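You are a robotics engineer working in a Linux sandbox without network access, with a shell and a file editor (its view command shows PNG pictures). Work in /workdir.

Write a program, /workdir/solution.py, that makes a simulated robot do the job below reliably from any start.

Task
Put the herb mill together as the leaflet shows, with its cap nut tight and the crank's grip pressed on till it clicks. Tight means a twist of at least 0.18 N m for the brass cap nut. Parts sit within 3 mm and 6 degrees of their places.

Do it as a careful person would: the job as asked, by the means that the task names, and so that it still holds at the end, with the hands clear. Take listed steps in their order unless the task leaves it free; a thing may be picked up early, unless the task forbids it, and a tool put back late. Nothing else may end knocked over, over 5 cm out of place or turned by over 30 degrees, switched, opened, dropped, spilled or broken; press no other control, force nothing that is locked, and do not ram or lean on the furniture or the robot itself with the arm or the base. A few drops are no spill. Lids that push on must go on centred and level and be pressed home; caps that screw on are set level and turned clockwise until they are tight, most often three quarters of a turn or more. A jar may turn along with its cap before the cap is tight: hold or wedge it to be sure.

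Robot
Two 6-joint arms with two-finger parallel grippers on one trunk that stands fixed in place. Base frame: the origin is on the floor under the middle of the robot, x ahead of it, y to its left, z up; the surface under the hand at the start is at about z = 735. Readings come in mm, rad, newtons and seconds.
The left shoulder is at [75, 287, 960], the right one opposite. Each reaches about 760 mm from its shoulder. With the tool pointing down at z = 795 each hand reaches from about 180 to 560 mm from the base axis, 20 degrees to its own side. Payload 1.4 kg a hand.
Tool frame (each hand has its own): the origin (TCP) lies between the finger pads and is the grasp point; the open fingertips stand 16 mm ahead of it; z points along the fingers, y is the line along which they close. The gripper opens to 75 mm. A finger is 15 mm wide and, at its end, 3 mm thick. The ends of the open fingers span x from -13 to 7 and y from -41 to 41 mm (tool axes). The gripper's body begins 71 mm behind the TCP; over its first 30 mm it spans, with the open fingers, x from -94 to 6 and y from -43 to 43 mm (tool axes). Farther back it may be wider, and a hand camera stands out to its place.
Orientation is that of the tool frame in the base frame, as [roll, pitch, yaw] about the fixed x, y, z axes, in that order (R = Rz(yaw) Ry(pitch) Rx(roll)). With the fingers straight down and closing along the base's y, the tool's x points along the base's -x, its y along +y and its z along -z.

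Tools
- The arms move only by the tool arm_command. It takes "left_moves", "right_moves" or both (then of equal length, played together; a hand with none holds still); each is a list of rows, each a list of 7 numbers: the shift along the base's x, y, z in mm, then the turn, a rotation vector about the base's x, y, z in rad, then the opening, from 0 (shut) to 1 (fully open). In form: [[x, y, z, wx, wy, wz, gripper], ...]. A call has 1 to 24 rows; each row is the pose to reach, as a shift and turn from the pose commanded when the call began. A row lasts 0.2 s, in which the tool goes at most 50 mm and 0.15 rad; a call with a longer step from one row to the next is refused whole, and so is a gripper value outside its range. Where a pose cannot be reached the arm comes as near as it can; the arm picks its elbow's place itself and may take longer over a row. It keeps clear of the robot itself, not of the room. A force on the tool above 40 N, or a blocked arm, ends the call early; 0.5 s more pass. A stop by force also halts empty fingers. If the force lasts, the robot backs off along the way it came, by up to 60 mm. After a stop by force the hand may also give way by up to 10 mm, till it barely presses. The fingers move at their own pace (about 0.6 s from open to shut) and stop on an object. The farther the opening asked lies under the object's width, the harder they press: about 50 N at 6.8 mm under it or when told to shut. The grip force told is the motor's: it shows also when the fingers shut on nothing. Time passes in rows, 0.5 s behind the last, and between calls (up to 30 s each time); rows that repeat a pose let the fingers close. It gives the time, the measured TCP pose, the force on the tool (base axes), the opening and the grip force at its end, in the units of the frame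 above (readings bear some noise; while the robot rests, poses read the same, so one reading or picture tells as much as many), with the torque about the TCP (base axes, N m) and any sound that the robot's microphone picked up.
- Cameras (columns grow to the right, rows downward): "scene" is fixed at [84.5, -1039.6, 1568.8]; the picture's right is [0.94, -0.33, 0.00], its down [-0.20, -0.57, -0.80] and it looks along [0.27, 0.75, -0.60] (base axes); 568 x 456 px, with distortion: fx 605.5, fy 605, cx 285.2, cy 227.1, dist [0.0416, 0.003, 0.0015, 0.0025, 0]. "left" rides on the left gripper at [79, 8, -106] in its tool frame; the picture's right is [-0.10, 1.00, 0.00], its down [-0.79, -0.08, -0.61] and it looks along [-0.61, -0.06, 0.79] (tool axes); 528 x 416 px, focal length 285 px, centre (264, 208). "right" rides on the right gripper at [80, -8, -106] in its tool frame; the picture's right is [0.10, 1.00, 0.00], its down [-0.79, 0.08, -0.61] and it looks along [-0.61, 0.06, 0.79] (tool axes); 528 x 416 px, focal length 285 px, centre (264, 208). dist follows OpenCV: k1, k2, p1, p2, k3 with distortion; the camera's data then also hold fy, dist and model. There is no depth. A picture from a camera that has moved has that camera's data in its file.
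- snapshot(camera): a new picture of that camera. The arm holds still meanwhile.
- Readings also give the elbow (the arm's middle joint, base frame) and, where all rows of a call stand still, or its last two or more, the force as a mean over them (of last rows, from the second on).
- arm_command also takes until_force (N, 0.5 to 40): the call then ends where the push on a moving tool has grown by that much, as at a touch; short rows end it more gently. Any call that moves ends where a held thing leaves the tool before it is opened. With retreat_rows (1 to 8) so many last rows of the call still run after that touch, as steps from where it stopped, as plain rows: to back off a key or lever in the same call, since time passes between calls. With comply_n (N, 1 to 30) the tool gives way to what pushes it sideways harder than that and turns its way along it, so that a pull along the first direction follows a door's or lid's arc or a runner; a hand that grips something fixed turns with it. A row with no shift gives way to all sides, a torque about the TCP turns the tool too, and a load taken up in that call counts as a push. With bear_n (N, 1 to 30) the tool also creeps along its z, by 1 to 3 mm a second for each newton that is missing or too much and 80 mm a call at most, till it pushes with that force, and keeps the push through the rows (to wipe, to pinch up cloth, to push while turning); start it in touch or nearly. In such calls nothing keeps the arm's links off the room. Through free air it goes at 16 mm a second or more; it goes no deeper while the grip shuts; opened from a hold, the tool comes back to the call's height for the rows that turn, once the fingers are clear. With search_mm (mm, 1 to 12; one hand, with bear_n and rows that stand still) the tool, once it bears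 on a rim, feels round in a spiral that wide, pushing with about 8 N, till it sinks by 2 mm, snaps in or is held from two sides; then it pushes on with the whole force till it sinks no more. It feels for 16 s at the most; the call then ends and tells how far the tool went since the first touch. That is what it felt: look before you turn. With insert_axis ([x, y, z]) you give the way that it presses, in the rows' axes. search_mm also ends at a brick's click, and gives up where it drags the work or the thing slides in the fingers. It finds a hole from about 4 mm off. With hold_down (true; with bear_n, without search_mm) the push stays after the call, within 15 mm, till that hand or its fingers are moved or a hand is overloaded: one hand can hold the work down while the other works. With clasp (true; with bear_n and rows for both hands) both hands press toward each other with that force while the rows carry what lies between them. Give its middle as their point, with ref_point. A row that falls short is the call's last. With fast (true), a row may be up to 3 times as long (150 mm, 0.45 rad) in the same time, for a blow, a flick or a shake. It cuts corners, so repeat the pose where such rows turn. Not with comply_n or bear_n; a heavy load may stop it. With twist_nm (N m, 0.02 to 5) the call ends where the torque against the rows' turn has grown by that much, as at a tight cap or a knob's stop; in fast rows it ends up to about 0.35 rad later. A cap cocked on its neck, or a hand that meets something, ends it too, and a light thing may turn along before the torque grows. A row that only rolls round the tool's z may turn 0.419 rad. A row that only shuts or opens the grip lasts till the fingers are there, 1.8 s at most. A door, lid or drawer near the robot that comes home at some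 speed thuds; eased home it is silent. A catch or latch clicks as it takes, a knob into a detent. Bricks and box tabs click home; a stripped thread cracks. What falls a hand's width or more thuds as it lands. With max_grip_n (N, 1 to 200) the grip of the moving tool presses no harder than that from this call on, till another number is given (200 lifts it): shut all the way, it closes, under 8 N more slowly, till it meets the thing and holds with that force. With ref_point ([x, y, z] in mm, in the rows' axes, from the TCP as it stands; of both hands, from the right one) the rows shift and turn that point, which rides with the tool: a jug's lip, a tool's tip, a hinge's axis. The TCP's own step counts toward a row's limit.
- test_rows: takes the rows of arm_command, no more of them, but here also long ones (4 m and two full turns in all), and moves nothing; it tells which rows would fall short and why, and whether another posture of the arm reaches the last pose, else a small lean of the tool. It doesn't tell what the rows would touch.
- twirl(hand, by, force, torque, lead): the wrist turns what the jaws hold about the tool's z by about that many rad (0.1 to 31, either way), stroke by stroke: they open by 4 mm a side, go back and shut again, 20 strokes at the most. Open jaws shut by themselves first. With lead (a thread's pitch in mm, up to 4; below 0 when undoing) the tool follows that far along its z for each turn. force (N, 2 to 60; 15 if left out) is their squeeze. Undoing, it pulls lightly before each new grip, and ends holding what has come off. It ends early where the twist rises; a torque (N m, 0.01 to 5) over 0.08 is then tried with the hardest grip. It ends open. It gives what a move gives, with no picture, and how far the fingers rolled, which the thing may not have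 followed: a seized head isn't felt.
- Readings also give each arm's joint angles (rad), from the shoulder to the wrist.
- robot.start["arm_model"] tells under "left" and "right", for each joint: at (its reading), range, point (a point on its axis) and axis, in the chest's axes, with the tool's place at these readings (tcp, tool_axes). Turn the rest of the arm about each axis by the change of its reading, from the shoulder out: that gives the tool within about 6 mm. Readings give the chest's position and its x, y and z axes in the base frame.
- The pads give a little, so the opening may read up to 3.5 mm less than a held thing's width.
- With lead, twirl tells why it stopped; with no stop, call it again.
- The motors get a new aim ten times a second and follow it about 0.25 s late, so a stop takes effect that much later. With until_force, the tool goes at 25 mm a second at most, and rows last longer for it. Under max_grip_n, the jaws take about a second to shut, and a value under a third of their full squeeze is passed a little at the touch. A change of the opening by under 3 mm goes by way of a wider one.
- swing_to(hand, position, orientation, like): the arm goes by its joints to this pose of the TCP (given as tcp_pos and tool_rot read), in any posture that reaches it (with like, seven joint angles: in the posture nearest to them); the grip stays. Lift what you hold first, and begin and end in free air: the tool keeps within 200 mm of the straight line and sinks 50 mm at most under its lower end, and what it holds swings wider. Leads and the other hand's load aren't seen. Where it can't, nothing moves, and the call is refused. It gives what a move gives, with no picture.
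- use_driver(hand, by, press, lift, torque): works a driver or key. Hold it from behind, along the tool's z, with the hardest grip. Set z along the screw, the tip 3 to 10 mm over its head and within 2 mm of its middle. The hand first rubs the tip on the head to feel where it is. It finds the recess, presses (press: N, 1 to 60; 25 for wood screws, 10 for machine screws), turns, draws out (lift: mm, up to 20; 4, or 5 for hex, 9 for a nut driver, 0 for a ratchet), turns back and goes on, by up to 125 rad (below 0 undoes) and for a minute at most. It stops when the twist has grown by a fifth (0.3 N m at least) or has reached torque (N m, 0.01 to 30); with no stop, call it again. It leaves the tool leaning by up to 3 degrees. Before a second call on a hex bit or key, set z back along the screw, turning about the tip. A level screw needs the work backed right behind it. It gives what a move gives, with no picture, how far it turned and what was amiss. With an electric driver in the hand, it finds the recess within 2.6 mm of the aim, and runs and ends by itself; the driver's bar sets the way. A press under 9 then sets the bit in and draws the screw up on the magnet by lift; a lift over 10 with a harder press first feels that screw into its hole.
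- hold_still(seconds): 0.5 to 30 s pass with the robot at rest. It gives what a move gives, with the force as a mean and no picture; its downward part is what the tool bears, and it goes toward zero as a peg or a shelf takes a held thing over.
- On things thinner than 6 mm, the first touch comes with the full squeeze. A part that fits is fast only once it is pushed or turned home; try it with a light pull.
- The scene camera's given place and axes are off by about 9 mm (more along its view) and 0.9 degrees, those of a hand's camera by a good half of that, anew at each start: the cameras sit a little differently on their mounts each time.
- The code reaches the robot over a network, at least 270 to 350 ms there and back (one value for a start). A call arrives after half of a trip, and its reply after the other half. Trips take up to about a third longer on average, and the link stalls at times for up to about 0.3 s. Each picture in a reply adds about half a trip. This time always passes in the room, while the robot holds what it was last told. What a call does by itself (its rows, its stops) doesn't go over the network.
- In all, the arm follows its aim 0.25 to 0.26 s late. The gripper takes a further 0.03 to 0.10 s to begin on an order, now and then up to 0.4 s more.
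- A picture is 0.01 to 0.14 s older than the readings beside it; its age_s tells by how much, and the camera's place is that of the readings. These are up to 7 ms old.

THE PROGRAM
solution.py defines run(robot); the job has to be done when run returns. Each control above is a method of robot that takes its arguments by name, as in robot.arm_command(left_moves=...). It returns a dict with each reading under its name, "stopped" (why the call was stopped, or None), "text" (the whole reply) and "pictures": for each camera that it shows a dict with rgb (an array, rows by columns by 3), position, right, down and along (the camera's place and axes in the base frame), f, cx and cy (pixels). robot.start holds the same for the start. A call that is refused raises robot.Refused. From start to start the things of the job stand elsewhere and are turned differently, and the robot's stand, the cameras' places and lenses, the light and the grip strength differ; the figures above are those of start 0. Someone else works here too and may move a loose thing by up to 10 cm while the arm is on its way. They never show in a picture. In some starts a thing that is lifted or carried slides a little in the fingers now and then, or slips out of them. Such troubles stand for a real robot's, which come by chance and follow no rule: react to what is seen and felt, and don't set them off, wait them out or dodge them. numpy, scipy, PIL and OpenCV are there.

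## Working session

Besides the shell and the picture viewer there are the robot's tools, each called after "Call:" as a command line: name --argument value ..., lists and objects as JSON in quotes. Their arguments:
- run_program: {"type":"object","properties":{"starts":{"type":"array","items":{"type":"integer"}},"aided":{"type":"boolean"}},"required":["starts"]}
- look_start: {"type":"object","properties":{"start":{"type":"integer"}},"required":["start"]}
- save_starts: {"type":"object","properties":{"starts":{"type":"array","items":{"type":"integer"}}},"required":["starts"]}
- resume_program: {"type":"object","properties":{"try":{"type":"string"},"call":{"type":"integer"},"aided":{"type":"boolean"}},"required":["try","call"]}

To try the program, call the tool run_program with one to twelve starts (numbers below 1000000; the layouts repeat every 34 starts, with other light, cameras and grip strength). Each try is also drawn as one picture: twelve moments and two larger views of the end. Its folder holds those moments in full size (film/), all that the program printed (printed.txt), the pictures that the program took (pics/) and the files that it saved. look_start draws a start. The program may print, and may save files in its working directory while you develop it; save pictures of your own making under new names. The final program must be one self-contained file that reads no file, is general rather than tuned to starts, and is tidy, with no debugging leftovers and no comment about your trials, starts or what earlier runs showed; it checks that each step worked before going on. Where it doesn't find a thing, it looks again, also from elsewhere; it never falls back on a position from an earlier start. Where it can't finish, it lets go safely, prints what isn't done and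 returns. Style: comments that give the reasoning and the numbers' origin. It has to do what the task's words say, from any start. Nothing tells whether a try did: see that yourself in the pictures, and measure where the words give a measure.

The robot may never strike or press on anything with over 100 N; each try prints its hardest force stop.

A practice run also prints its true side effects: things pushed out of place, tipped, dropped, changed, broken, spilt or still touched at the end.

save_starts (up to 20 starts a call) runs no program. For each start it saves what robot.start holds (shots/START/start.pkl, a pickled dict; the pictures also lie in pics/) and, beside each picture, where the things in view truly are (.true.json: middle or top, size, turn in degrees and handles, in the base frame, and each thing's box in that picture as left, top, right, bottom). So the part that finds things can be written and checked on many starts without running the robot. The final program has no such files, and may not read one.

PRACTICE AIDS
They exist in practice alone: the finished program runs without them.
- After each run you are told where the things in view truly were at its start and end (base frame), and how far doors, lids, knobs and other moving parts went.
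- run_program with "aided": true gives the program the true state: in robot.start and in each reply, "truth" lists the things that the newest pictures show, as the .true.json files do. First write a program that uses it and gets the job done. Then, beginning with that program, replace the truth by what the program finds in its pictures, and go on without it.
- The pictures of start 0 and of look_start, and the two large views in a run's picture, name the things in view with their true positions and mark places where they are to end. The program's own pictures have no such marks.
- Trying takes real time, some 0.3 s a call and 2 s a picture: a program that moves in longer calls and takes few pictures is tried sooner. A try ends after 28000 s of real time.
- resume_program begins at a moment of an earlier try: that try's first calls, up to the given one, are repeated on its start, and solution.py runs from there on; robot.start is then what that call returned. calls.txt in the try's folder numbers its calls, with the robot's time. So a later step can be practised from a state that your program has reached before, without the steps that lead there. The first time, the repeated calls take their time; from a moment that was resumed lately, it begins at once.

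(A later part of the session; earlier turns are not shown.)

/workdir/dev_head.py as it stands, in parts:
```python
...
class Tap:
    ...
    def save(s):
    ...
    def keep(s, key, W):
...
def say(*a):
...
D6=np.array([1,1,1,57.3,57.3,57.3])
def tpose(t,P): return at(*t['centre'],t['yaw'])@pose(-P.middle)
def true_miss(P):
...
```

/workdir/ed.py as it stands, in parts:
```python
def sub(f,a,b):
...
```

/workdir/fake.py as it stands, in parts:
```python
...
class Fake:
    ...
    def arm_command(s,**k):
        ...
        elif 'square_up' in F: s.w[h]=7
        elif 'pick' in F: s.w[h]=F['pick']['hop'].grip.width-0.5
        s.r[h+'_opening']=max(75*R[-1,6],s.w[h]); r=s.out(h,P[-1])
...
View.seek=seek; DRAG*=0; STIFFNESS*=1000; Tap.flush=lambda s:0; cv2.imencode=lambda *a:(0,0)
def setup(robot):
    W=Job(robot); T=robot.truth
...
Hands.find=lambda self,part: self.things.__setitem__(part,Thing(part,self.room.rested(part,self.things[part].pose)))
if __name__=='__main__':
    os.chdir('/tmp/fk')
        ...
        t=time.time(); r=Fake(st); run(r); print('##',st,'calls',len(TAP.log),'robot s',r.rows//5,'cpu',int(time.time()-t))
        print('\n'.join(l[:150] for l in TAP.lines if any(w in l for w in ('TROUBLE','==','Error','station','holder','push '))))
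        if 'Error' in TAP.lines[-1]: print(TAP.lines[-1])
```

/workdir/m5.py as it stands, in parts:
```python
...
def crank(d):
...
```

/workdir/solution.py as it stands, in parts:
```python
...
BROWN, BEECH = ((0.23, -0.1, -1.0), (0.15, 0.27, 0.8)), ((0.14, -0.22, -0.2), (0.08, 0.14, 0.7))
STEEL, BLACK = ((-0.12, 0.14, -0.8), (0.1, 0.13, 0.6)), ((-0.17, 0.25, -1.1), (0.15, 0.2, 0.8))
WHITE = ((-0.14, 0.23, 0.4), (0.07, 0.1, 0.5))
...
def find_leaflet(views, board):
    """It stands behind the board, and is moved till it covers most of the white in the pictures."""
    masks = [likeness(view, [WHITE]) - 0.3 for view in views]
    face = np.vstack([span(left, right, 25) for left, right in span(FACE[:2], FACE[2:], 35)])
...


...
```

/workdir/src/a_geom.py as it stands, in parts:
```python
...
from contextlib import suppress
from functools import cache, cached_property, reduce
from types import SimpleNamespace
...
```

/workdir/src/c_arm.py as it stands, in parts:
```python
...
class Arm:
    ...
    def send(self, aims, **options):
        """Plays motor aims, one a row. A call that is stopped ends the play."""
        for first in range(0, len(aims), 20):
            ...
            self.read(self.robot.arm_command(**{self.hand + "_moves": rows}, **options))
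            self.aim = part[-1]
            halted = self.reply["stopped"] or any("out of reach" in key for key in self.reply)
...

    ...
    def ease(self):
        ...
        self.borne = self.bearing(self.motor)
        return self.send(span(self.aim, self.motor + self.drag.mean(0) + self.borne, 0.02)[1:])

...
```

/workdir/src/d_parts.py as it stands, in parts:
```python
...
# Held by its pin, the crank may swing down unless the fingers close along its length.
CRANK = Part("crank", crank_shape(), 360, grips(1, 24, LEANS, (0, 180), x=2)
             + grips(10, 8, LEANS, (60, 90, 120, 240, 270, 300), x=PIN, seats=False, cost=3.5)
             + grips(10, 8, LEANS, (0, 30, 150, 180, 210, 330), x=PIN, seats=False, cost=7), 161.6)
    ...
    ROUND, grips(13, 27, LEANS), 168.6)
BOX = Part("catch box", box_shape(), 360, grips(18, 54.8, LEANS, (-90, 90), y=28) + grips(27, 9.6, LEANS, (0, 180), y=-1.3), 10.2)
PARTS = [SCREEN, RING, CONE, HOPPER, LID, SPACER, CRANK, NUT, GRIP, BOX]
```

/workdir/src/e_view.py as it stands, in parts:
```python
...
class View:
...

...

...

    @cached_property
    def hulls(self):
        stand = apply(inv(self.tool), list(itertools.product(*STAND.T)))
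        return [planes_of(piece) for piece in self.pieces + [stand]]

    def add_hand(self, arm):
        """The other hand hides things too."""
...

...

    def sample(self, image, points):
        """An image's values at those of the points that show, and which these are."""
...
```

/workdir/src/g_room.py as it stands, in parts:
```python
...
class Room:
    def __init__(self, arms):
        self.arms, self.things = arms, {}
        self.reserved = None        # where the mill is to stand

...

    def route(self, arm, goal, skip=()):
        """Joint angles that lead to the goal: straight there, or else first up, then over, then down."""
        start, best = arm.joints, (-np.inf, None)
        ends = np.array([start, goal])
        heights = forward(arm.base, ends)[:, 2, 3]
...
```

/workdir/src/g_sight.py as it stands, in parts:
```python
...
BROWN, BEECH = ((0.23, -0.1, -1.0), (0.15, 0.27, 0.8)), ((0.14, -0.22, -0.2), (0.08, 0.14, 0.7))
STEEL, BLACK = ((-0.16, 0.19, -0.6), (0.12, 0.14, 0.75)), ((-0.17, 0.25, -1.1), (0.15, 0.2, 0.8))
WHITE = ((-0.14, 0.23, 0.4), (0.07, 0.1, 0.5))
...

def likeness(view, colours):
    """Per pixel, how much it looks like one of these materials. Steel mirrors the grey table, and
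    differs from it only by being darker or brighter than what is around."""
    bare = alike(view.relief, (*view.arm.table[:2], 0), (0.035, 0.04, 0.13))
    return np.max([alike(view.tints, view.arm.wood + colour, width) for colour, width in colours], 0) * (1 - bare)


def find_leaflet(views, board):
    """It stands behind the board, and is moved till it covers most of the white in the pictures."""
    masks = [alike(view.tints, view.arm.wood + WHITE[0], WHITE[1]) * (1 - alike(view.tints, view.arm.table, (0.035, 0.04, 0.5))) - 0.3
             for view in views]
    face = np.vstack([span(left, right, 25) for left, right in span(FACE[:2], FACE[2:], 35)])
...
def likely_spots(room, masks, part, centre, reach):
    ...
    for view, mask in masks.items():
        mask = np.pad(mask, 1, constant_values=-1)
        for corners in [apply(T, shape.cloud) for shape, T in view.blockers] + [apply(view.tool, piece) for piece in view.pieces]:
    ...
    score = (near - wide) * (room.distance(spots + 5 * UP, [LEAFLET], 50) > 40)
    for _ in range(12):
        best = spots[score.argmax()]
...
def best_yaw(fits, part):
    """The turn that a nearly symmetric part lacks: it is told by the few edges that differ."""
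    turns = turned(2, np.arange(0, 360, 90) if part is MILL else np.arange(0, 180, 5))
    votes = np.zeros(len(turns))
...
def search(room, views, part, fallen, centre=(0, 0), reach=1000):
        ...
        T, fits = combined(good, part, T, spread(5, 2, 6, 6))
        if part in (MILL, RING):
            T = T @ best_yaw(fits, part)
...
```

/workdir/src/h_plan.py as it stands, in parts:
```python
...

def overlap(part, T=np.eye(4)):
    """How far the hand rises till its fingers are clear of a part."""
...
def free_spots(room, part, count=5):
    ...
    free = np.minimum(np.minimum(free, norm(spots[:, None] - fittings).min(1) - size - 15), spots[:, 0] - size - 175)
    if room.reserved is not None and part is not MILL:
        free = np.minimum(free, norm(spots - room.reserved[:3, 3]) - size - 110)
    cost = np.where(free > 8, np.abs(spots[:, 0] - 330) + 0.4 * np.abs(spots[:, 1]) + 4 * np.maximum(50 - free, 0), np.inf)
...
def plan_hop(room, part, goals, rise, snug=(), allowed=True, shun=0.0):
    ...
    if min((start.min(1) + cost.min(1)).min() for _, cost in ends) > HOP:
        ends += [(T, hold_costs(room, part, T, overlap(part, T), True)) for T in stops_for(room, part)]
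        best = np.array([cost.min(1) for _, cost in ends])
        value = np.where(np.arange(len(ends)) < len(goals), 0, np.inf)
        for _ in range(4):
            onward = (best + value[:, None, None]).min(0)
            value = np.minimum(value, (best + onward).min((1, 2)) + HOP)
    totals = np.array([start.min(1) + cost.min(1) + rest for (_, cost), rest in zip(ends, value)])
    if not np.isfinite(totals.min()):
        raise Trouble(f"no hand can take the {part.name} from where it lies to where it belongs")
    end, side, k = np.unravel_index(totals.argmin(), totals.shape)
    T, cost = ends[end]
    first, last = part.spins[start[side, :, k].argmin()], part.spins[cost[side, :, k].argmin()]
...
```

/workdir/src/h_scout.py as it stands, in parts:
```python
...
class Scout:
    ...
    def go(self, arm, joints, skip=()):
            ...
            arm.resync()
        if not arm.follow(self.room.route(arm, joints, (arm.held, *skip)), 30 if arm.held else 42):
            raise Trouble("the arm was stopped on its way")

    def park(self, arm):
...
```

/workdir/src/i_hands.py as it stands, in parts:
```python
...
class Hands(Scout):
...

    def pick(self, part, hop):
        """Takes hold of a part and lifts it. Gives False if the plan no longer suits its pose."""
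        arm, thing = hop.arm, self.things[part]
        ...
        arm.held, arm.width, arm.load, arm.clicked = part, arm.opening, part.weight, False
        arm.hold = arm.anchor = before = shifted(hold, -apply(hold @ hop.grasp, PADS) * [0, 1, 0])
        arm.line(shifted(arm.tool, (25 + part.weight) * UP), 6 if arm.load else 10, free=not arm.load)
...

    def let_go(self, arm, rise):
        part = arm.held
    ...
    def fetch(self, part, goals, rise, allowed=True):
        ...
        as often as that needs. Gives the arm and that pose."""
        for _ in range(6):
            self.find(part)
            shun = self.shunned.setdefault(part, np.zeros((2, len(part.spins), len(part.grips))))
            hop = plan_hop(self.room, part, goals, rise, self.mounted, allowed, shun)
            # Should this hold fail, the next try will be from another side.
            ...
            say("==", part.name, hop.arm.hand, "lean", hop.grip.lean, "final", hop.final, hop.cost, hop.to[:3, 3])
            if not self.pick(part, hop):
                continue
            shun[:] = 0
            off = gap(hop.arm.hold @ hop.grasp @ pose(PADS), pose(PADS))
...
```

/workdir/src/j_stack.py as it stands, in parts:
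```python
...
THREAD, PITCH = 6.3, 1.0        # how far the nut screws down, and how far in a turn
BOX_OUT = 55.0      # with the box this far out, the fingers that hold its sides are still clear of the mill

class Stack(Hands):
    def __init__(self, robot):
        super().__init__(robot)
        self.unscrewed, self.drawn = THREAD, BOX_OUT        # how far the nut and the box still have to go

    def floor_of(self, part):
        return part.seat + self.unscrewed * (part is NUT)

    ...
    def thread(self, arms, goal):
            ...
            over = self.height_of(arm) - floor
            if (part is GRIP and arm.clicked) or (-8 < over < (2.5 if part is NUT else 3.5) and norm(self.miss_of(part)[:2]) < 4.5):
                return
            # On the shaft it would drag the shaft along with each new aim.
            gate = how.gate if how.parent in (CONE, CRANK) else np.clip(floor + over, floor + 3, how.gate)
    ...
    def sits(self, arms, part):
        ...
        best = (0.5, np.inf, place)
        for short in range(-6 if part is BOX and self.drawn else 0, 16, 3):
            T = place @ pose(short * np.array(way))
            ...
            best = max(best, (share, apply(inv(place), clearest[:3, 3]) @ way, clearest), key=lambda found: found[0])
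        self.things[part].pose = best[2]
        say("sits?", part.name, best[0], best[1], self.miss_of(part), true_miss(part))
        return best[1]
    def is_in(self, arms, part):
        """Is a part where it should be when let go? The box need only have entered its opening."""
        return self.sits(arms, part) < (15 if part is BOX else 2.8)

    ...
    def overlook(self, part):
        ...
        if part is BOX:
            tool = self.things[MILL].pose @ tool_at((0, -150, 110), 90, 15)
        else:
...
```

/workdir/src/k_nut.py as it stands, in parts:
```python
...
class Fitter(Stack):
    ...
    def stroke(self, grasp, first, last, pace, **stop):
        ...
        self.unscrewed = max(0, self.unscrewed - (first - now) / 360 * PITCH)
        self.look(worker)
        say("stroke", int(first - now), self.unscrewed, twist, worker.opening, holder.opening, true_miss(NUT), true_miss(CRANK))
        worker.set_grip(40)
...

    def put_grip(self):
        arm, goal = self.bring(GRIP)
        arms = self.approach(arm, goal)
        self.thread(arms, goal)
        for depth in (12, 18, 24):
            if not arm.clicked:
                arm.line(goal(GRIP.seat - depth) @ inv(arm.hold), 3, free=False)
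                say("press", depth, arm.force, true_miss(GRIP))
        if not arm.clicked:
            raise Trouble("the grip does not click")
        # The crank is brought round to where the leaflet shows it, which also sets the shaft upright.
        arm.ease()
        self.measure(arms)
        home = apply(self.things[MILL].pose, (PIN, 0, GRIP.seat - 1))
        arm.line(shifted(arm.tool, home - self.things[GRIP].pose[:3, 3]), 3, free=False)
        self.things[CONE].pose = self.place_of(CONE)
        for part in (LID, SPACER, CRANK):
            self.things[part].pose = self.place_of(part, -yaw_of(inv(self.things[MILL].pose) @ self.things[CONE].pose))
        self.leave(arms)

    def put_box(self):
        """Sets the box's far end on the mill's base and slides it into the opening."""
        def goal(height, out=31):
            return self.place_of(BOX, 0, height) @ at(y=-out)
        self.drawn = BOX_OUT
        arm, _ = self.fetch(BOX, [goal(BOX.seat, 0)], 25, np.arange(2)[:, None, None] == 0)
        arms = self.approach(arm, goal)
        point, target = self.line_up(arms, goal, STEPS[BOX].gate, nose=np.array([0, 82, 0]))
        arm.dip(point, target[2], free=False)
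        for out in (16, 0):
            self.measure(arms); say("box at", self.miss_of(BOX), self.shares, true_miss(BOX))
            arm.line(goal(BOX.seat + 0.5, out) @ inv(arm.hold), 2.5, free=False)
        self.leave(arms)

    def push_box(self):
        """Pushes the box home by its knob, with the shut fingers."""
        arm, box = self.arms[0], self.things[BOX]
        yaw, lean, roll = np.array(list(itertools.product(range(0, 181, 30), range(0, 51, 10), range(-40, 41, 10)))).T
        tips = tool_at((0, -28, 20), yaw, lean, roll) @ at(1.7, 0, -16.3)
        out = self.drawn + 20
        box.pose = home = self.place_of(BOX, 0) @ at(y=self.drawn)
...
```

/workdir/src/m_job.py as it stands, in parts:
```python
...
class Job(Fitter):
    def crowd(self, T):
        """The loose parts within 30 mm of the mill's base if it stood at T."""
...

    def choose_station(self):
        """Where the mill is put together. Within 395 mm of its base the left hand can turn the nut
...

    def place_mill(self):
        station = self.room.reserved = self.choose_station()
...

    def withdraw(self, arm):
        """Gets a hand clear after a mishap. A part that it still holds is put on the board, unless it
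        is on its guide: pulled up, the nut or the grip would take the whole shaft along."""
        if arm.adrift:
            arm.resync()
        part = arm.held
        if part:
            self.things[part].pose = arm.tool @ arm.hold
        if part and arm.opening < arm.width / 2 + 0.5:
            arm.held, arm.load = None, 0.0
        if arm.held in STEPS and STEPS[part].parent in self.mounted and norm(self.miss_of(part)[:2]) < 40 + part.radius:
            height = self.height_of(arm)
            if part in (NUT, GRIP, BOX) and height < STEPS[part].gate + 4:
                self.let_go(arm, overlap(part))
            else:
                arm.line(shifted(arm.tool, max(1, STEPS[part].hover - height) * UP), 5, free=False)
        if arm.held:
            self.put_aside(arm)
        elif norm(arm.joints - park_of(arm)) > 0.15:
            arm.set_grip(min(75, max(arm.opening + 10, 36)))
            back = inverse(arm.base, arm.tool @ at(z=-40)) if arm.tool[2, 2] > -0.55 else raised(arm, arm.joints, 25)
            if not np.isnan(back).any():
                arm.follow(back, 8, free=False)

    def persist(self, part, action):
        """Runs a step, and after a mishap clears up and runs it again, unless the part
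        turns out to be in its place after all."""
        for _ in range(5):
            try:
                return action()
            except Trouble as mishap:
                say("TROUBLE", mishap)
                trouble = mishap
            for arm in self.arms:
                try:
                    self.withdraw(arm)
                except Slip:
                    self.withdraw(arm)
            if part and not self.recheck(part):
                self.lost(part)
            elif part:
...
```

```bash
cd /workdir; export OPENBLAS_NUM_THREADS=1; python3 - <<'E'
from ed import *
between('e_view','''    @cached_property
    def relief''','''    def sample''','''    @cached_property
    def busy(self):
        """Per pixel, how many edges are near (0 to 1)."""
        return np.minimum(cv2.GaussianBlur(self.edge_maps[::2, 64:-64, 64:-64].mean(0, dtype=np.float32), (0, 0), 5) / 30, 1)

''')
between('g_sight','def likeness(','def find_leaflet','''def likeness(view, colours):
    """Per pixel, how much it looks like one of these materials and not like the table."""
    like = np.max([alike(view.tints, view.arm.wood + colour, width) for colour, width in colours], 0)
    return like * (1 - alike(view.tints, view.arm.table, (0.035, 0.04, 0.3)))


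''')
sub('g_sight','((-0.16, 0.19, -0.6), (0.12, 0.14, 0.75))','((-0.12, 0.14, -0.8), (0.1, 0.13, 0.6))')
sub('g_sight','''    masks = [alike(view.tints, view.arm.wood + WHITE[0], WHITE[1]) * (1 - alike(view.tints, view.arm.table, (0.035, 0.04, 0.5))) - 0.3
             for view in views]''','''    masks = [likeness(view, [WHITE]) - 0.3 for view in views]''')
sub('g_sight','''        mask = np.pad(mask, 1, constant_values=-1)''','''        # Grey parts have the colour of shadows, but more edges.
        mask = np.pad(mask * view.busy if part in (CRANK, RING, CONE) else mask, 1, constant_values=-1)''')
sub('g_sight','for _ in range(12):','for _ in range(16):')
sub('g_sight','''        if part in (MILL, RING):''','''        if part is SPACER and tilt_of(T) > 135:      # both its ends are alike
            T = T @ pose(part.middle) @ turned(0, 180) @ pose(-part.middle)
        if part in (MILL, RING):''')

# rows
between('c_arm','''        """Plays motor aims''','''            self.aim = part[-1]''','''        """Plays motor aims, one a row, or more rows where a step is too long for one. A call that
        is stopped ends the play."""
        aims = np.vstack([self.aim, np.clip(aims, JOINT_LOW, JOINT_HIGH)])
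        steps = gap(forward(self.base, aims[1:]), forward(self.base, aims[:-1]))
        counts = np.maximum(norm(steps[:, :3]) / 49, norm(steps[:, 3:]) / 0.147).astype(int) + 1
        aims = np.vstack([aims[:0]] + [np.linspace(a, b, count + 1)[1:] for a, b, count in zip(aims, aims[1:], counts)])
        for first in range(0, len(aims), 20):
            part = aims[first:first + 20]
            rows = gap(forward(self.base, part), forward(self.base, self.aim))
            rows = np.c_[rows, np.full(len(rows), self.grip)].tolist()
            try:
                self.read(self.robot.arm_command(**{self.hand + "_moves": rows}, **options))
            except self.robot.Refused as refusal:
                raise Trouble(f"a move was refused: {refusal}") from None
''')
sub('c_arm','''        return self.send(span(self.aim, self.motor + self.drag.mean(0) + self.borne, 0.02)[1:])''','''        return self.send(span(self.aim, self.motor + self.drag.mean(0) + self.borne + 1e-6, 0.02)[1:])''')
sub('c_arm','''        for _ in range(4):
            self.take_aim(point, goal, within / 2)
            self.dip(point, goal[2])
            if norm(apply(self.tool, point) - goal) < 1.5 * within:
                break
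            within *= 1.2
            self.dip(point, goal[2] + 7)
''','''        for tries in range(4):
            if tries:
                self.dip(point, goal[2] + 7)
            self.take_aim(point, goal, within / 2)
            self.dip(point, goal[2])
            if norm(apply(self.tool, point) - goal) < 1.5 * within:
                break
            within *= 1.3
''')
sub('d_parts','''CRANK = Part("crank", crank_shape(), 360, grips(1, 24, LEANS, (0, 180), x=2)
''','''CRANK = Part("crank", crank_shape(), 360, grips(0.5, 24, LEANS, (0, 180), x=6, cost=0.5)
             + grips(0.5, 22, LEANS, (0, 180), x=28, seats=False)
''')
sub('d_parts','''grips(18, 54.8, LEANS, (-90, 90), y=28) + grips(27, 9.6, LEANS, (0, 180), y=-1.3), 10.2)''','''grips(21, 54.8, (30, 40, 50), [90], y=22) + grips(18, 54.8, LEANS, (-90, 90), y=30, seats=False)
           + grips(27, 9.6, LEANS, (0, 180), y=-1.3, seats=False), 10.2)''')
sub('h_scout','''        if not arm.follow(self.room.route(arm, joints, (arm.held, *skip)), 30 if arm.held else 42):
            raise Trouble("the arm was stopped on its way")
''','''        try:
            path = self.room.route(arm, arm.joints, joints, (arm.held, *skip))
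        except Trouble:
            via = inverse(arm.base, tool_at((300, 0.9 * arm.base[1], 1020), 0, 15))
            path = np.vstack([self.room.route(arm, a, b, (arm.held, *skip)) for a, b in ((arm.joints, via), (via, joints))])
        # The crank hangs out of the fingers by its whole length.
        if not arm.follow(path, 18 if arm.held is CRANK else 30 if arm.held else 42):
            raise Trouble("the arm was stopped on its way")
''')
sub('g_room','''    def route(self, arm, goal, skip=()):''','''    def route(self, arm, start, goal, skip=()):''')
sub('g_room','''        start, best = arm.joints, (-np.inf, None)
        ends = np.array([start, goal])''','''        ends, best = np.array([start, goal]), (-np.inf, None)''')

# picking
sub('i_hands','''    def pick(self, part, hop):
        """Takes hold of a part and lifts it. Gives False if the plan no longer suits its pose."""''','''    def take(self, part, hop):
        """Takes hold of a part. Gives False if the plan no longer suits its pose."""''')
between('i_hands','''        arm.hold = arm.anchor = before''','''    def let_go''','''        arm.hold = arm.anchor = shifted(hold, -apply(hold @ hop.grasp, PADS) * [0, 1, 0])
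        say("took", off, arm.opening)
        return True

    def lift(self, arm):
        arm.line(shifted(arm.tool, (25 + arm.load) * UP), 6 if arm.load else 10, free=not arm.load)
        before = arm.hold
        fit = self.in_hand(arm, first=True)
        say("lifted", fit.share, gap(arm.hold, before) * D6)

''')
sub('i_hands','''            if not self.pick(part, hop):
                continue
''','''            if not self.take(part, hop):
                continue
            self.lift(hop.arm)
''')
sub('i_hands','''        for _ in range(6):
            self.find(part)''','''        for _ in range(8):
            self.find(part)''')
sub('i_hands','''            hop = plan_hop(self.room, part, goals, rise, self.mounted, allowed, shun)''','''            hop = plan_hop(self.room, part, goals, rise, self.mounted, allowed, np.where(lifts(part), shun, np.inf))''')
sub('h_plan','''def overlap(part''','''def lifts(part):
    """Which grips can lift a part: leaning by over 30 degrees, the wrist gives way under the mill."""
    return np.array([not part.weight or grip.lean <= 30 for grip in part.grips])


def overlap(part''')
sub('h_plan','''        ends += [(T, hold_costs(room, part, T, overlap(part, T), True)) for T in stops_for(room, part)]''','''        ends += [(T, np.where(lifts(part), hold_costs(room, part, T, overlap(part, T), True), np.inf)) for T in stops_for(room, part)]''')

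# stack
sub('j_stack','''BOX_OUT = 55.0      # with the box this far out, the fingers that hold its sides are still clear of the mill''','''BOX_OUT = 60.0      # this far out, the box hangs in its opening, and the hand that holds it is 25 mm from the hopper''')
sub('j_stack','''            if (part is GRIP and arm.clicked) or (-8 < over < (2.5 if part is NUT else 3.5) and norm(self.miss_of(part)[:2]) < 4.5):
                return
''','''            # What has got well onto the shaft or the pin, but sticks in the hand's hold, goes on when let go.
            enough = how.gate - floor - 8 if part in (LID, SPACER, GRIP) else 2.5 if part is NUT else 3.5
            if (part is GRIP and arm.clicked) or (-8 < over < enough and norm(self.miss_of(part)[:2]) < 4.5 + 2 * (part is GRIP)):
                return
''')
sub('j_stack','''        for short in range(-6 if part is BOX and self.drawn else 0, 16, 3):''','''        for short in range(-9 if part is BOX and self.drawn else 0, 31 if part is BOX else int(how.gate - part.seat) + 10, 3):''')
sub('j_stack','''        """Is a part where it should be when let go? The box need only have entered its opening."""
        return self.sits(arms, part) < (15 if part is BOX else 2.8)''','''        """Is a part where it should be when let go? The box need only have entered its opening, and
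        the grip be on its pin."""
        return self.sits(arms, part) < (11 if part in (BOX, GRIP) else 2.8)''')
sub('j_stack','''        self.things[part].pose = best[2]
''','''        self.things[part] = Thing(part, best[2])
        self.perched = np.isfinite(best[1])
''')
sub('j_stack','''tool_at((0, -150, 110), 90, 15)''','''tool_at((0, -165, 100), 90, 25)''')
between('k_nut','''    def put_grip(self):''',None,'''    def put_grip(self):
        arm, goal = self.bring(GRIP)
        arms = self.approach(arm, goal)
        self.thread(arms, goal)
        # The crank is brought round to where the leaflet shows it, which also sets the shaft upright.
        arm.ease()
        self.measure(arms)
        way = apply(self.things[MILL].pose, (PIN, 0, GRIP.seat)) - self.things[GRIP].pose[:3, 3]
        arm.line(shifted(arm.tool, way * [1, 1, 0] + min(way[2], 1) * UP), 3, free=False)
        self.things[CONE].pose = self.place_of(CONE)
        for part in (LID, SPACER, CRANK):
            self.things[part].pose = self.place_of(part, -yaw_of(inv(self.things[MILL].pose) @ self.things[CONE].pose))
        self.snapped |= arm.clicked
        self.leave(arms)

    def snap_grip(self):
        """Squeezes the grip onto its pin, with one finger on its top and one under the crank. Pushing
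        harder from above would lever the shaft out of the mill."""
        say("snapped?", self.snapped)
        if self.snapped and not FORCE_SNAP:
            return
        # The pads' middle lies 1 mm low, so that the upper finger touches first.
        turn, dip, roll = lattice(range(-90, 91, 15), (80, 90), (-90, 90)).T
        grasps = tool_at((PIN, 0, 20), 180 + turn, dip) @ turned(2, roll) @ pose(-PADS)
        tools = self.things[CRANK].pose @ grasps
        costs = np.array([pose_costs(self.room, arm, [tools, tools @ at(z=-55)], 75, self.mounted) for arm in self.arms])
        costs += np.abs(turn) / 45 + (90 - dip) / 5
        side, best = np.unravel_index(costs.argmin(), costs.shape)
        if np.isinf(costs.min()):
            raise Trouble("no hand can reach the grip from the side")
        arm = self.arms[side]
        self.park(self.other(arm))
        arm.grip, arm.clicked = 1.0, False
        self.go(arm, inverse(arm.base, tools[best] @ at(z=-55)))
        for back in (20, 0):
            self.measure([arm])
            arm.line(self.things[CRANK].pose @ grasps[best] @ at(z=-back), 5)
        arm.set_grip(0, max_grip_n=200)
        say("squeezed", arm.hand, turn[best], dip[best], roll[best], arm.opening, arm.clicked, true_miss(GRIP), true_miss(NUT))
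        # Home, crank and grip are 42 mm high together, and the pads give by 1 mm.
        self.snapped = arm.clicked or 38 < arm.opening < 42
        arm.set_grip(75)
        arm.line(arm.tool @ at(z=-55), 8)
        if not self.snapped:
            raise Trouble("the grip does not click")

    def put_box(self):
        """Slides the box into the opening. It has only 1.4 mm of play to each side, so it goes in askew:
        one corner first, then sideways against the post by that corner, and then straight."""
        def nose(x, y, z, yaw, pitch=3):
            return self.things[MILL].pose @ at(side * x, y - 49.6, BOX.seat + z, side * yaw) @ turned(0, -pitch) @ at(y=-82.2)
        self.drawn, side = BOX_OUT, 1
        allowed = np.array([grip.seats for grip in BOX.grips]) & (np.arange(2) == 0)[:, None, None]
        arm, _ = self.fetch(BOX, [nose(0, 82.2 - BOX_OUT + 8, 0, 0, 0)], 8, allowed)
        arms = self.approach(arm, lambda height: nose(-3.3, -17, height - BOX.seat, 9))
        for _ in range(4):
            for place in ((-3.3, -14, 9, 9), (-3.3, -13, -2, 9), (-3.3, 2, -2, 9), (4.5, 3, -2, 9), (3, 12, -2, 5)):
                arm.line(nose(*place) @ inv(arm.hold), 2.5, free=place[2] > 0)
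                if place[0] < 0 or place[1] > 10:
                    self.measure(arms)
                    say("box", place, apply(inv(self.things[MILL].pose) @ self.things[BOX].pose, (0, 82.2, 0)) - [0, -49.6, BOX.seat], self.miss_of(BOX)[3:], self.shares, true_miss(BOX))
            # With its other corner caught on the post, the nose's middle would be at most 3 mm in.
            if self.miss_of(BOX)[1] > BOX_OUT - 82.2 + 6:
                arm.line(nose(0, 82.2 - BOX_OUT, -1, 0, 1.5) @ inv(arm.hold), 2.5, free=False)
                self.measure(arms)
                return self.leave(arms)
            arm.line(nose(0, -17, 1, 5) @ inv(arm.hold), 4, free=False)
            side = -side
        raise Trouble("the catch box does not enter its opening")

    def push_box(self):
        """Pushes the box home by its knob, with the shut fingers, leaning away from the stack."""
        arm, box = self.arms[0], self.things[BOX]
        yaw, lean, roll = lattice(range(0, 181, 30), range(0, 51, 10), range(-50, 51, 10)).T
        tips = tool_at((0, -28, 18), yaw, lean, roll) @ at(1.7, 0, -16.3)
        out, home = self.drawn + 20, self.place_of(BOX, 0) @ at(y=self.drawn)
        box.pose = home @ at(y=20)
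        cost = pose_costs(self.room, arm, [home @ at(y=-out) @ tips, home @ at(y=10) @ tips], 0, (MILL, BOX))
        box.pose = self.place_of(BOX, 0)
        best = (cost + (lean + np.abs(roll) + np.abs(yaw - 90) / 3) / 60).argmin()
        say("push", cost[best], yaw[best], lean[best], roll[best])
        if np.isinf(cost[best]):
            raise Trouble("the hand can't reach the box's knob")
        arm.grip = 0.0
        self.go(arm, inverse(arm.base, home @ at(y=-out) @ tips[best]))
        # Aimed 10 mm too far, the soft arm pushes with about 5 N, which the mill's weight holds.
        arm.line(home @ at(y=10) @ tips[best], 4, free=False)
        say("pushed", arm.force, apply(inv(home) @ arm.tool, (-1.7, 0, 16.3)))
        arm.line(home @ at(y=-30) @ tips[best], 8)
        self.drawn, box.pose = 0.0, home
        short = self.sits(self.overlook(BOX), BOX)
        if short > 2.5:
            self.drawn = min(short, BOX_OUT)
            raise Trouble("the catch box is not all the way in")


FORCE_SNAP = True
''')
sub('k_nut','''        self.look(worker)
        say("stroke", int(first - now), self.unscrewed, twist, worker.opening, holder.opening, true_miss(NUT), true_miss(CRANK))''','''        say("stroke", int(first - now), self.unscrewed, twist, worker.opening, holder.opening)''')
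sub('j_stack','''# how far the nut and the box still have to go
''','''# how far the nut and the box still have to go
        self.snapped = False        # has the grip clicked?
        self.perched = False        # was the part that was last checked seen on its way in?
''')

between('m_job','''    def crowd(self, T):''','''    def choose_station''','''    def crowd(self, T, margin=30):
        """The loose parts near the mill's base if it stood at T."""
        return [part for part in PARTS if part not in self.mounted
                and np.abs(apply(inv(T) @ self.things[part].pose, part.shape.cloud)[:, :2]).max(1).min() < 70 + margin]

''')
between('m_job','''    def place_mill(self):''','''    def withdraw''','''    def clear(self, places, margin=30):
        for part in PARTS:
            if any(part in self.crowd(T, margin) for T in places):
                self.persist(part, lambda: self.move(part, stops_for(self.room, part)))

    def draw_mill(self):
        """A mill that stands too far off to be lifted is slid nearer, with half its weight on the hand."""
        self.find(MILL)
        T = self.things[MILL].pose
        costs = hold_costs(self.room, MILL, T, 35, True)
        if costs[..., lifts(MILL)].min() < 7:
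            return
        ends = [self.room.rested(MILL, shifted(T, by)) for by in lattice((-50, -80, -110), (-50, 0, 50), [0])]
        there = np.array([hold_costs(self.room, MILL, end, 35, True) for end in ends])
        best = np.argmin([cost[..., lifts(MILL)].min() + (cost + costs).min() + 5 * len(self.crowd(end, 12)) + norm(gap(end, T)) / 50
                          for cost, end in zip(there, ends)])
        side, _, k = np.unravel_index((there[best] + costs).argmin(), costs.shape)
        self.room.reserved.append(ends[best])
        self.clear([ends[best]], 12)
        self.room.reserved.pop()
        arm, grip = self.arms[side], MILL.grips[k]
        say("== draw mill", arm.hand, grip.lean, costs[..., lifts(MILL)].min(), gap(ends[best], T))
        if not self.take(MILL, SimpleNamespace(arm=arm, grip=grip, grasp=grip.tool)):
            raise Trouble("the mill body has moved")
        arm.load /= 2
        arm.line(shifted(arm.tool, gap(ends[best], T)[:3] + 2 * UP), 6, free=False)
        self.let_go(arm, 40)
        self.lost(MILL)

    def carry_mill(self, station):
        """Brings the mill to its station, and makes sure from close by that it stands the right way round."""
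        self.draw_mill()
        self.move(MILL, [station])
        self.missing.add(MILL)
        self.identify(self.inspect(self.arms[0], MILL, 2), MILL, False, 40)
        self.find(MILL)
        off = gap(self.things[MILL].pose, station)
        say("mill", off * D6, true_place(MILL))
        if norm(off[:3]) > 25 or norm(off[3:]) > np.radians(12):
            raise Trouble("the mill body does not stand where it should")

    def place_mill(self):
        station = self.choose_station()
        say("station", station[:3, 3], [p.name for p in self.crowd(station)])
        self.room.reserved.append(station)
        self.clear([station])
        self.persist(MILL, lambda: self.carry_mill(station))
        self.mounted = [MILL]

''')
sub('g_room','''self.reserved = None        # where the mill is to stand''','''self.reserved = []      # where the mill is to stand''')
sub('h_plan','''    if room.reserved is not None and part is not MILL:
        free = np.minimum(free, norm(spots - room.reserved[:3, 3]) - size - 110)''','''    for T in room.reserved if part is not MILL else ():
        free = np.minimum(free, norm(spots - T[:3, 3]) - size - 110)''')
between('m_job','''    def withdraw''',None,'''    def withdraw(self, arm):
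        """Gets a hand clear after a mishap. A part that it still holds is put on the board, unless it
        is on its guide: pulled up, the nut or the grip would take the whole shaft along."""
        part = arm.held
        if part in STEPS and STEPS[part].parent in self.mounted and norm(self.miss_of(part)[:2]) < 40 + part.radius:
            height = self.height_of(arm)
            if part is BOX:
                arm.line(self.things[MILL].pose @ at(y=-160, z=20) @ inv(arm.hold), 5, free=False)
            elif part in (NUT, GRIP) and height < STEPS[part].gate - 1:
                self.let_go(arm, overlap(part))
            else:
                arm.line(shifted(arm.tool, max(1, STEPS[part].hover - height) * UP), 5, free=False)
        if arm.held:
            self.put_aside(arm)
        elif norm(arm.joints - park_of(arm)) > 0.15:
            back = inverse(arm.base, arm.tool @ at(z=-45)) if arm.tool[2, 2] > -0.55 else raised(arm, arm.joints, 25)
            if not np.isnan(back).any():
                arm.follow(back, 8, free=False)

    def clear_hands(self):
        """Leaves both hands empty and open. If there is no better place, a part is let down where it is."""
        for attempt in range(3):
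            for arm in self.arms:
                if arm.adrift:
                    arm.resync()
                if arm.held:
                    self.things[arm.held].pose = arm.tool @ arm.hold
                if not arm.held or arm.opening < arm.width / 2 + 0.5:
                    arm.held, arm.load = None, 0.0
                    arm.set_grip(min(75, max(arm.opening + 10, 36)))
            with suppress(Trouble):
                for arm in self.arms:
                    if arm.held and attempt == 2:
                        arm.line(shifted(arm.tool, -(self.room.height(arm.held, arm.tool @ arm.hold) + 5) * UP), 5, free=False)
                        self.let_go(arm, overlap(arm.held))
                    self.withdraw(arm)
                return

    def persist(self, part, action):
        """Runs a step, and after a mishap clears up and runs it again, unless the part
        turns out to be in its place after all."""
        for _ in range(6):
            try:
                return action()
            except Trouble as mishap:
                say("TROUBLE", mishap)
                trouble = mishap
            self.clear_hands()
            with suppress(Trouble):
                if part and self.recheck(part):
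                    return
        raise trouble

    def recheck(self, part):
        """Is a part that was last seen at its seat in it? If it isn't seen there at all, it is missing."""
        self.lost(part, self.things[part].pose)
        if part is MILL or STEPS[part].parent not in self.mounted or norm(self.miss_of(part)[:2]) > 40:
            self.lost(part)
            return False
        self.mounted += [part] * (part not in self.mounted)
        try:
            seated = self.is_in(self.overlook(part), part)
        finally:
            self.mounted.remove(part)
        self.mounted += [part] * seated
        self.missing.discard(part) if self.perched else self.lost(part)
        return seated

    def steps(self):
        """What is to be done, in the leaflet's order."""
        yield "finding the parts", self.explore
        yield "setting up the mill body", self.place_mill
        for part in PARTS:
            action = {CRANK: self.put_crank, GRIP: self.put_grip, BOX: self.put_box}.get(part, partial(self.put_on, part))
            yield f"putting the {part.name} in place", partial(self.persist, part, action)
            if part is NUT:
                yield "tightening the cap nut", partial(self.persist, None, self.tighten)
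            if part is GRIP:
                yield "pressing the grip on", partial(self.persist, None, self.snap_grip)
        yield "pushing the catch box home", partial(self.persist, None, self.push_box)
''')
sub('m_job','''        self.lost(part, self.things[part].pose)
        if part is MILL''','''        if part is MILL''')
sub('a_geom','cached_property, reduce','cached_property, partial, reduce')
E
cat > e18.py <<'E'
def run(robot):
    robot=Tap(robot); W=Job(robot)
    try:
        for name,action in W.steps():
            robot.keep(name,W); say('STEP',name)
            try: action()
            except Trouble as e:
                say('GAVE UP',name,e); W.clear_hands()
                if NUT not in W.mounted: break
        robot.keep('end',W)
        for a in W.arms: W.park(a)
        say('END',*[(P.name[-5:],true_miss(P)[1:]) for P in PARTS] if TAP.truth else [])
    except Exception: say('Error',traceback.format_exc()[-900:])
    robot.save()
E
python3 - <<'E'
s=open('/workdir/fake.py').read()
s=s.replace("elif 'pick' in F: s.w[h]=F['pick']['hop']","elif 'snap_grip' in F: s.w[h]=41\n        elif 'take' in F: s.w[h]=F['take']['hop']")
a=s.index('def setup'); b=s.index("if __name__")
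s=s[:a]+'''def explore(W):
    T=TAP.truth
    for a in W.arms: a.resync(); a.follow(park_of(a),40)
    b=T.get('mill work board') or dict(centre=[440,0],yaw=-90); W.things[BOARD]=Thing(BOARD,at(*b['centre'][:2],735,b['yaw']+90))
    l=T.get('mill leaflet'); W.things[LEAFLET]=Thing(LEAFLET,at(*l['centre'][:2],735,l['yaw']+90) if l else W.things[BOARD].pose@at(360))
    for k,P in enumerate(PARTS+[MILL]):
        if P.name not in T: T[P.name]=dict(centre=[330,-420+40*k,750],yaw=0,tilt=0); print('unseen',P.name)
        X=tpose(T[P.name],P)
        if T[P.name]['tilt']>60: X=at(*T[P.name]['centre'],T[P.name]['yaw'])@turned(1,90)@pose(-P.middle)
        W.things[P]=Thing(P,W.room.rested(P,X))
Scout.explore=explore
def identify(W,views,part,*a): W.things[part]=Thing(part,W.room.rested(part,W.things[part].pose)); W.missing.discard(part); return 0.9
Scout.identify=identify
'''+s[b:]
s=s.replace("('TROUBLE','==','Error','station','holder','push ')","(('TROUBLE','Error','GAVE','draw') if os.environ.get('Q') else ('TROUBLE','==','Error','station','holder','push ','GAVE','squeezed'))")
open('/workdir/fake.py','w').write(s)
E
python3 mk.py e18.py; (python3 fake.py 20 > /tmp/o1 2>&1 & python3 fake.py 18 > /tmp/o2 2>&1; wait); cat /tmp/o1 /tmp/o2 | cut -c1-130
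```

```text
## 20 calls 748 robot s 1244 cpu 47
[4 1/1] station [400. 150. 744.] ['ring burr', 'cone burr']
[4 6/6] == ring burr left lean 0 final True 0.00 [351.4 316.  744. ]
[23 8/8] == cone burr left lean 40 final True 4.00 [ 508. -104.  744.]
[42 12/12] == brass cap nut right lean 20 final True 2.01 [ 330.6 -224.   744. ]
[63 13/13] == draw mill right 50 inf [-77.9  50.    1.8  -0.   -0.1  -0. ]
[88 14/14] == mill body left lean 30 final True 3.00 [400. 150. 744.]
[110 15/15] == brass screen left lean 40 final True 4.00 [400.  150.  801.8]
[141 16/16] == ring burr left lean 0 final True 0.00 [400.  150.  804.8]
[173 18/17] == cone burr right lean 30 final True 3.00 [400.  150.  815.6]
[209 19/18] == red hopper left lean 20 final True 2.00 [400.  150.  822.2]
[242 20/19] == hopper lid right lean 40 final True 4.00 [400.  150.  866.5]
[276 21/21] == white spacer left lean 20 final True 2.06 [400.  150.  891.6]
[317 31/30] == crank right lean 30 final True 9.62 [400.  150.  905.6]
[349 32/32] == brass cap nut left lean 30 final True 3.06 [400.  150.  921.1]
[386 35/34] holder off by [-0. -0. -0.  0. -0.  0.] 140
[632 38/37] == crank grip right lean -30 final True 3.96 [349.8  99.8 912.6]
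[675 39/38] squeezed right -15.00 80.00 -90.00 41 False ('TRUE', array([ 134.9, -388.6, -165.4]), -98.0, 0) ('TRUE', array([ -92.2
[677 44/43] == catch box right lean 0 final False 11.04 [365.  -79.3 744. ]
[697 45/44] == catch box left lean 30 final True 4.04 [328.8 222.5 755.2]
[736 47/46] push 0.10 120.00 10.00 -50.00
## 18 calls 476 robot s 762 cpu 65
[4 1/1] station [430. 200. 744.] ['brass screen']
[4 3/3] == brass screen left lean 0 final True 0.00 [323.9   5.9 744. ]
[23 4/4] == mill body left lean -20 final True 3.02 [430. 200. 744.]
[48 5/6] == brass screen left lean 10 final True 1.00 [430.  200.1 801.8]
[78 7/7] == ring burr left lean -10 final True 1.67 [430.  200.1 804.8]
[110 26/25] == cone burr left lean -50 final True 8.53 [430.  200.1 815.6]
[141 28/27] == red hopper left lean 10 final True 1.73 [430.  200.1 822.2]
[174 30/29] == hopper lid right lean 50 final True 5.00 [430.  200.1 866.5]
[208 31/30] == white spacer left lean 0 final True 0.93 [430.  200.1 891.6]
[244 49/47] == crank right lean 0 final False 16.00 [354.6  22.6 744. ]
[264 50/48] == crank left lean 10 final True 5.00 [430.  200.1 905.6]
[296 50/49] == brass cap nut right lean 50 final True 6.51 [430.  200.1 921.1]
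[332 52/51] TROUBLE there is no free way for the arm
[338 53/52] TROUBLE there is no free way for the arm
[344 54/53] TROUBLE there is no free way for the arm
[350 55/54] TROUBLE there is no free way for the arm
[356 56/55] TROUBLE there is no free way for the arm
[362 57/56] TROUBLE there is no free way for the arm
[365 57/56] GAVE UP tightening the cap nut there is no free way for the arm
[368 58/57] == crank grip right lean -20 final True 2.53 [369.6 165.2 896.8]
[405 60/58] squeezed right 60.00 80.00 90.00 41 False ('TRUE', array([-204.9, -355.1, -168.4]), -102.0, 0) ('TRUE', array([ -67.6,
[407 63/62] == catch box right lean 0 final False 10.00 [313.1  10.7 744. ]
[425 64/62] == catch box left lean 30 final True 3.00 [379.2 288.1 754.2]
[464 65/64] push 2.18 150.00 30.00 -20.00
```

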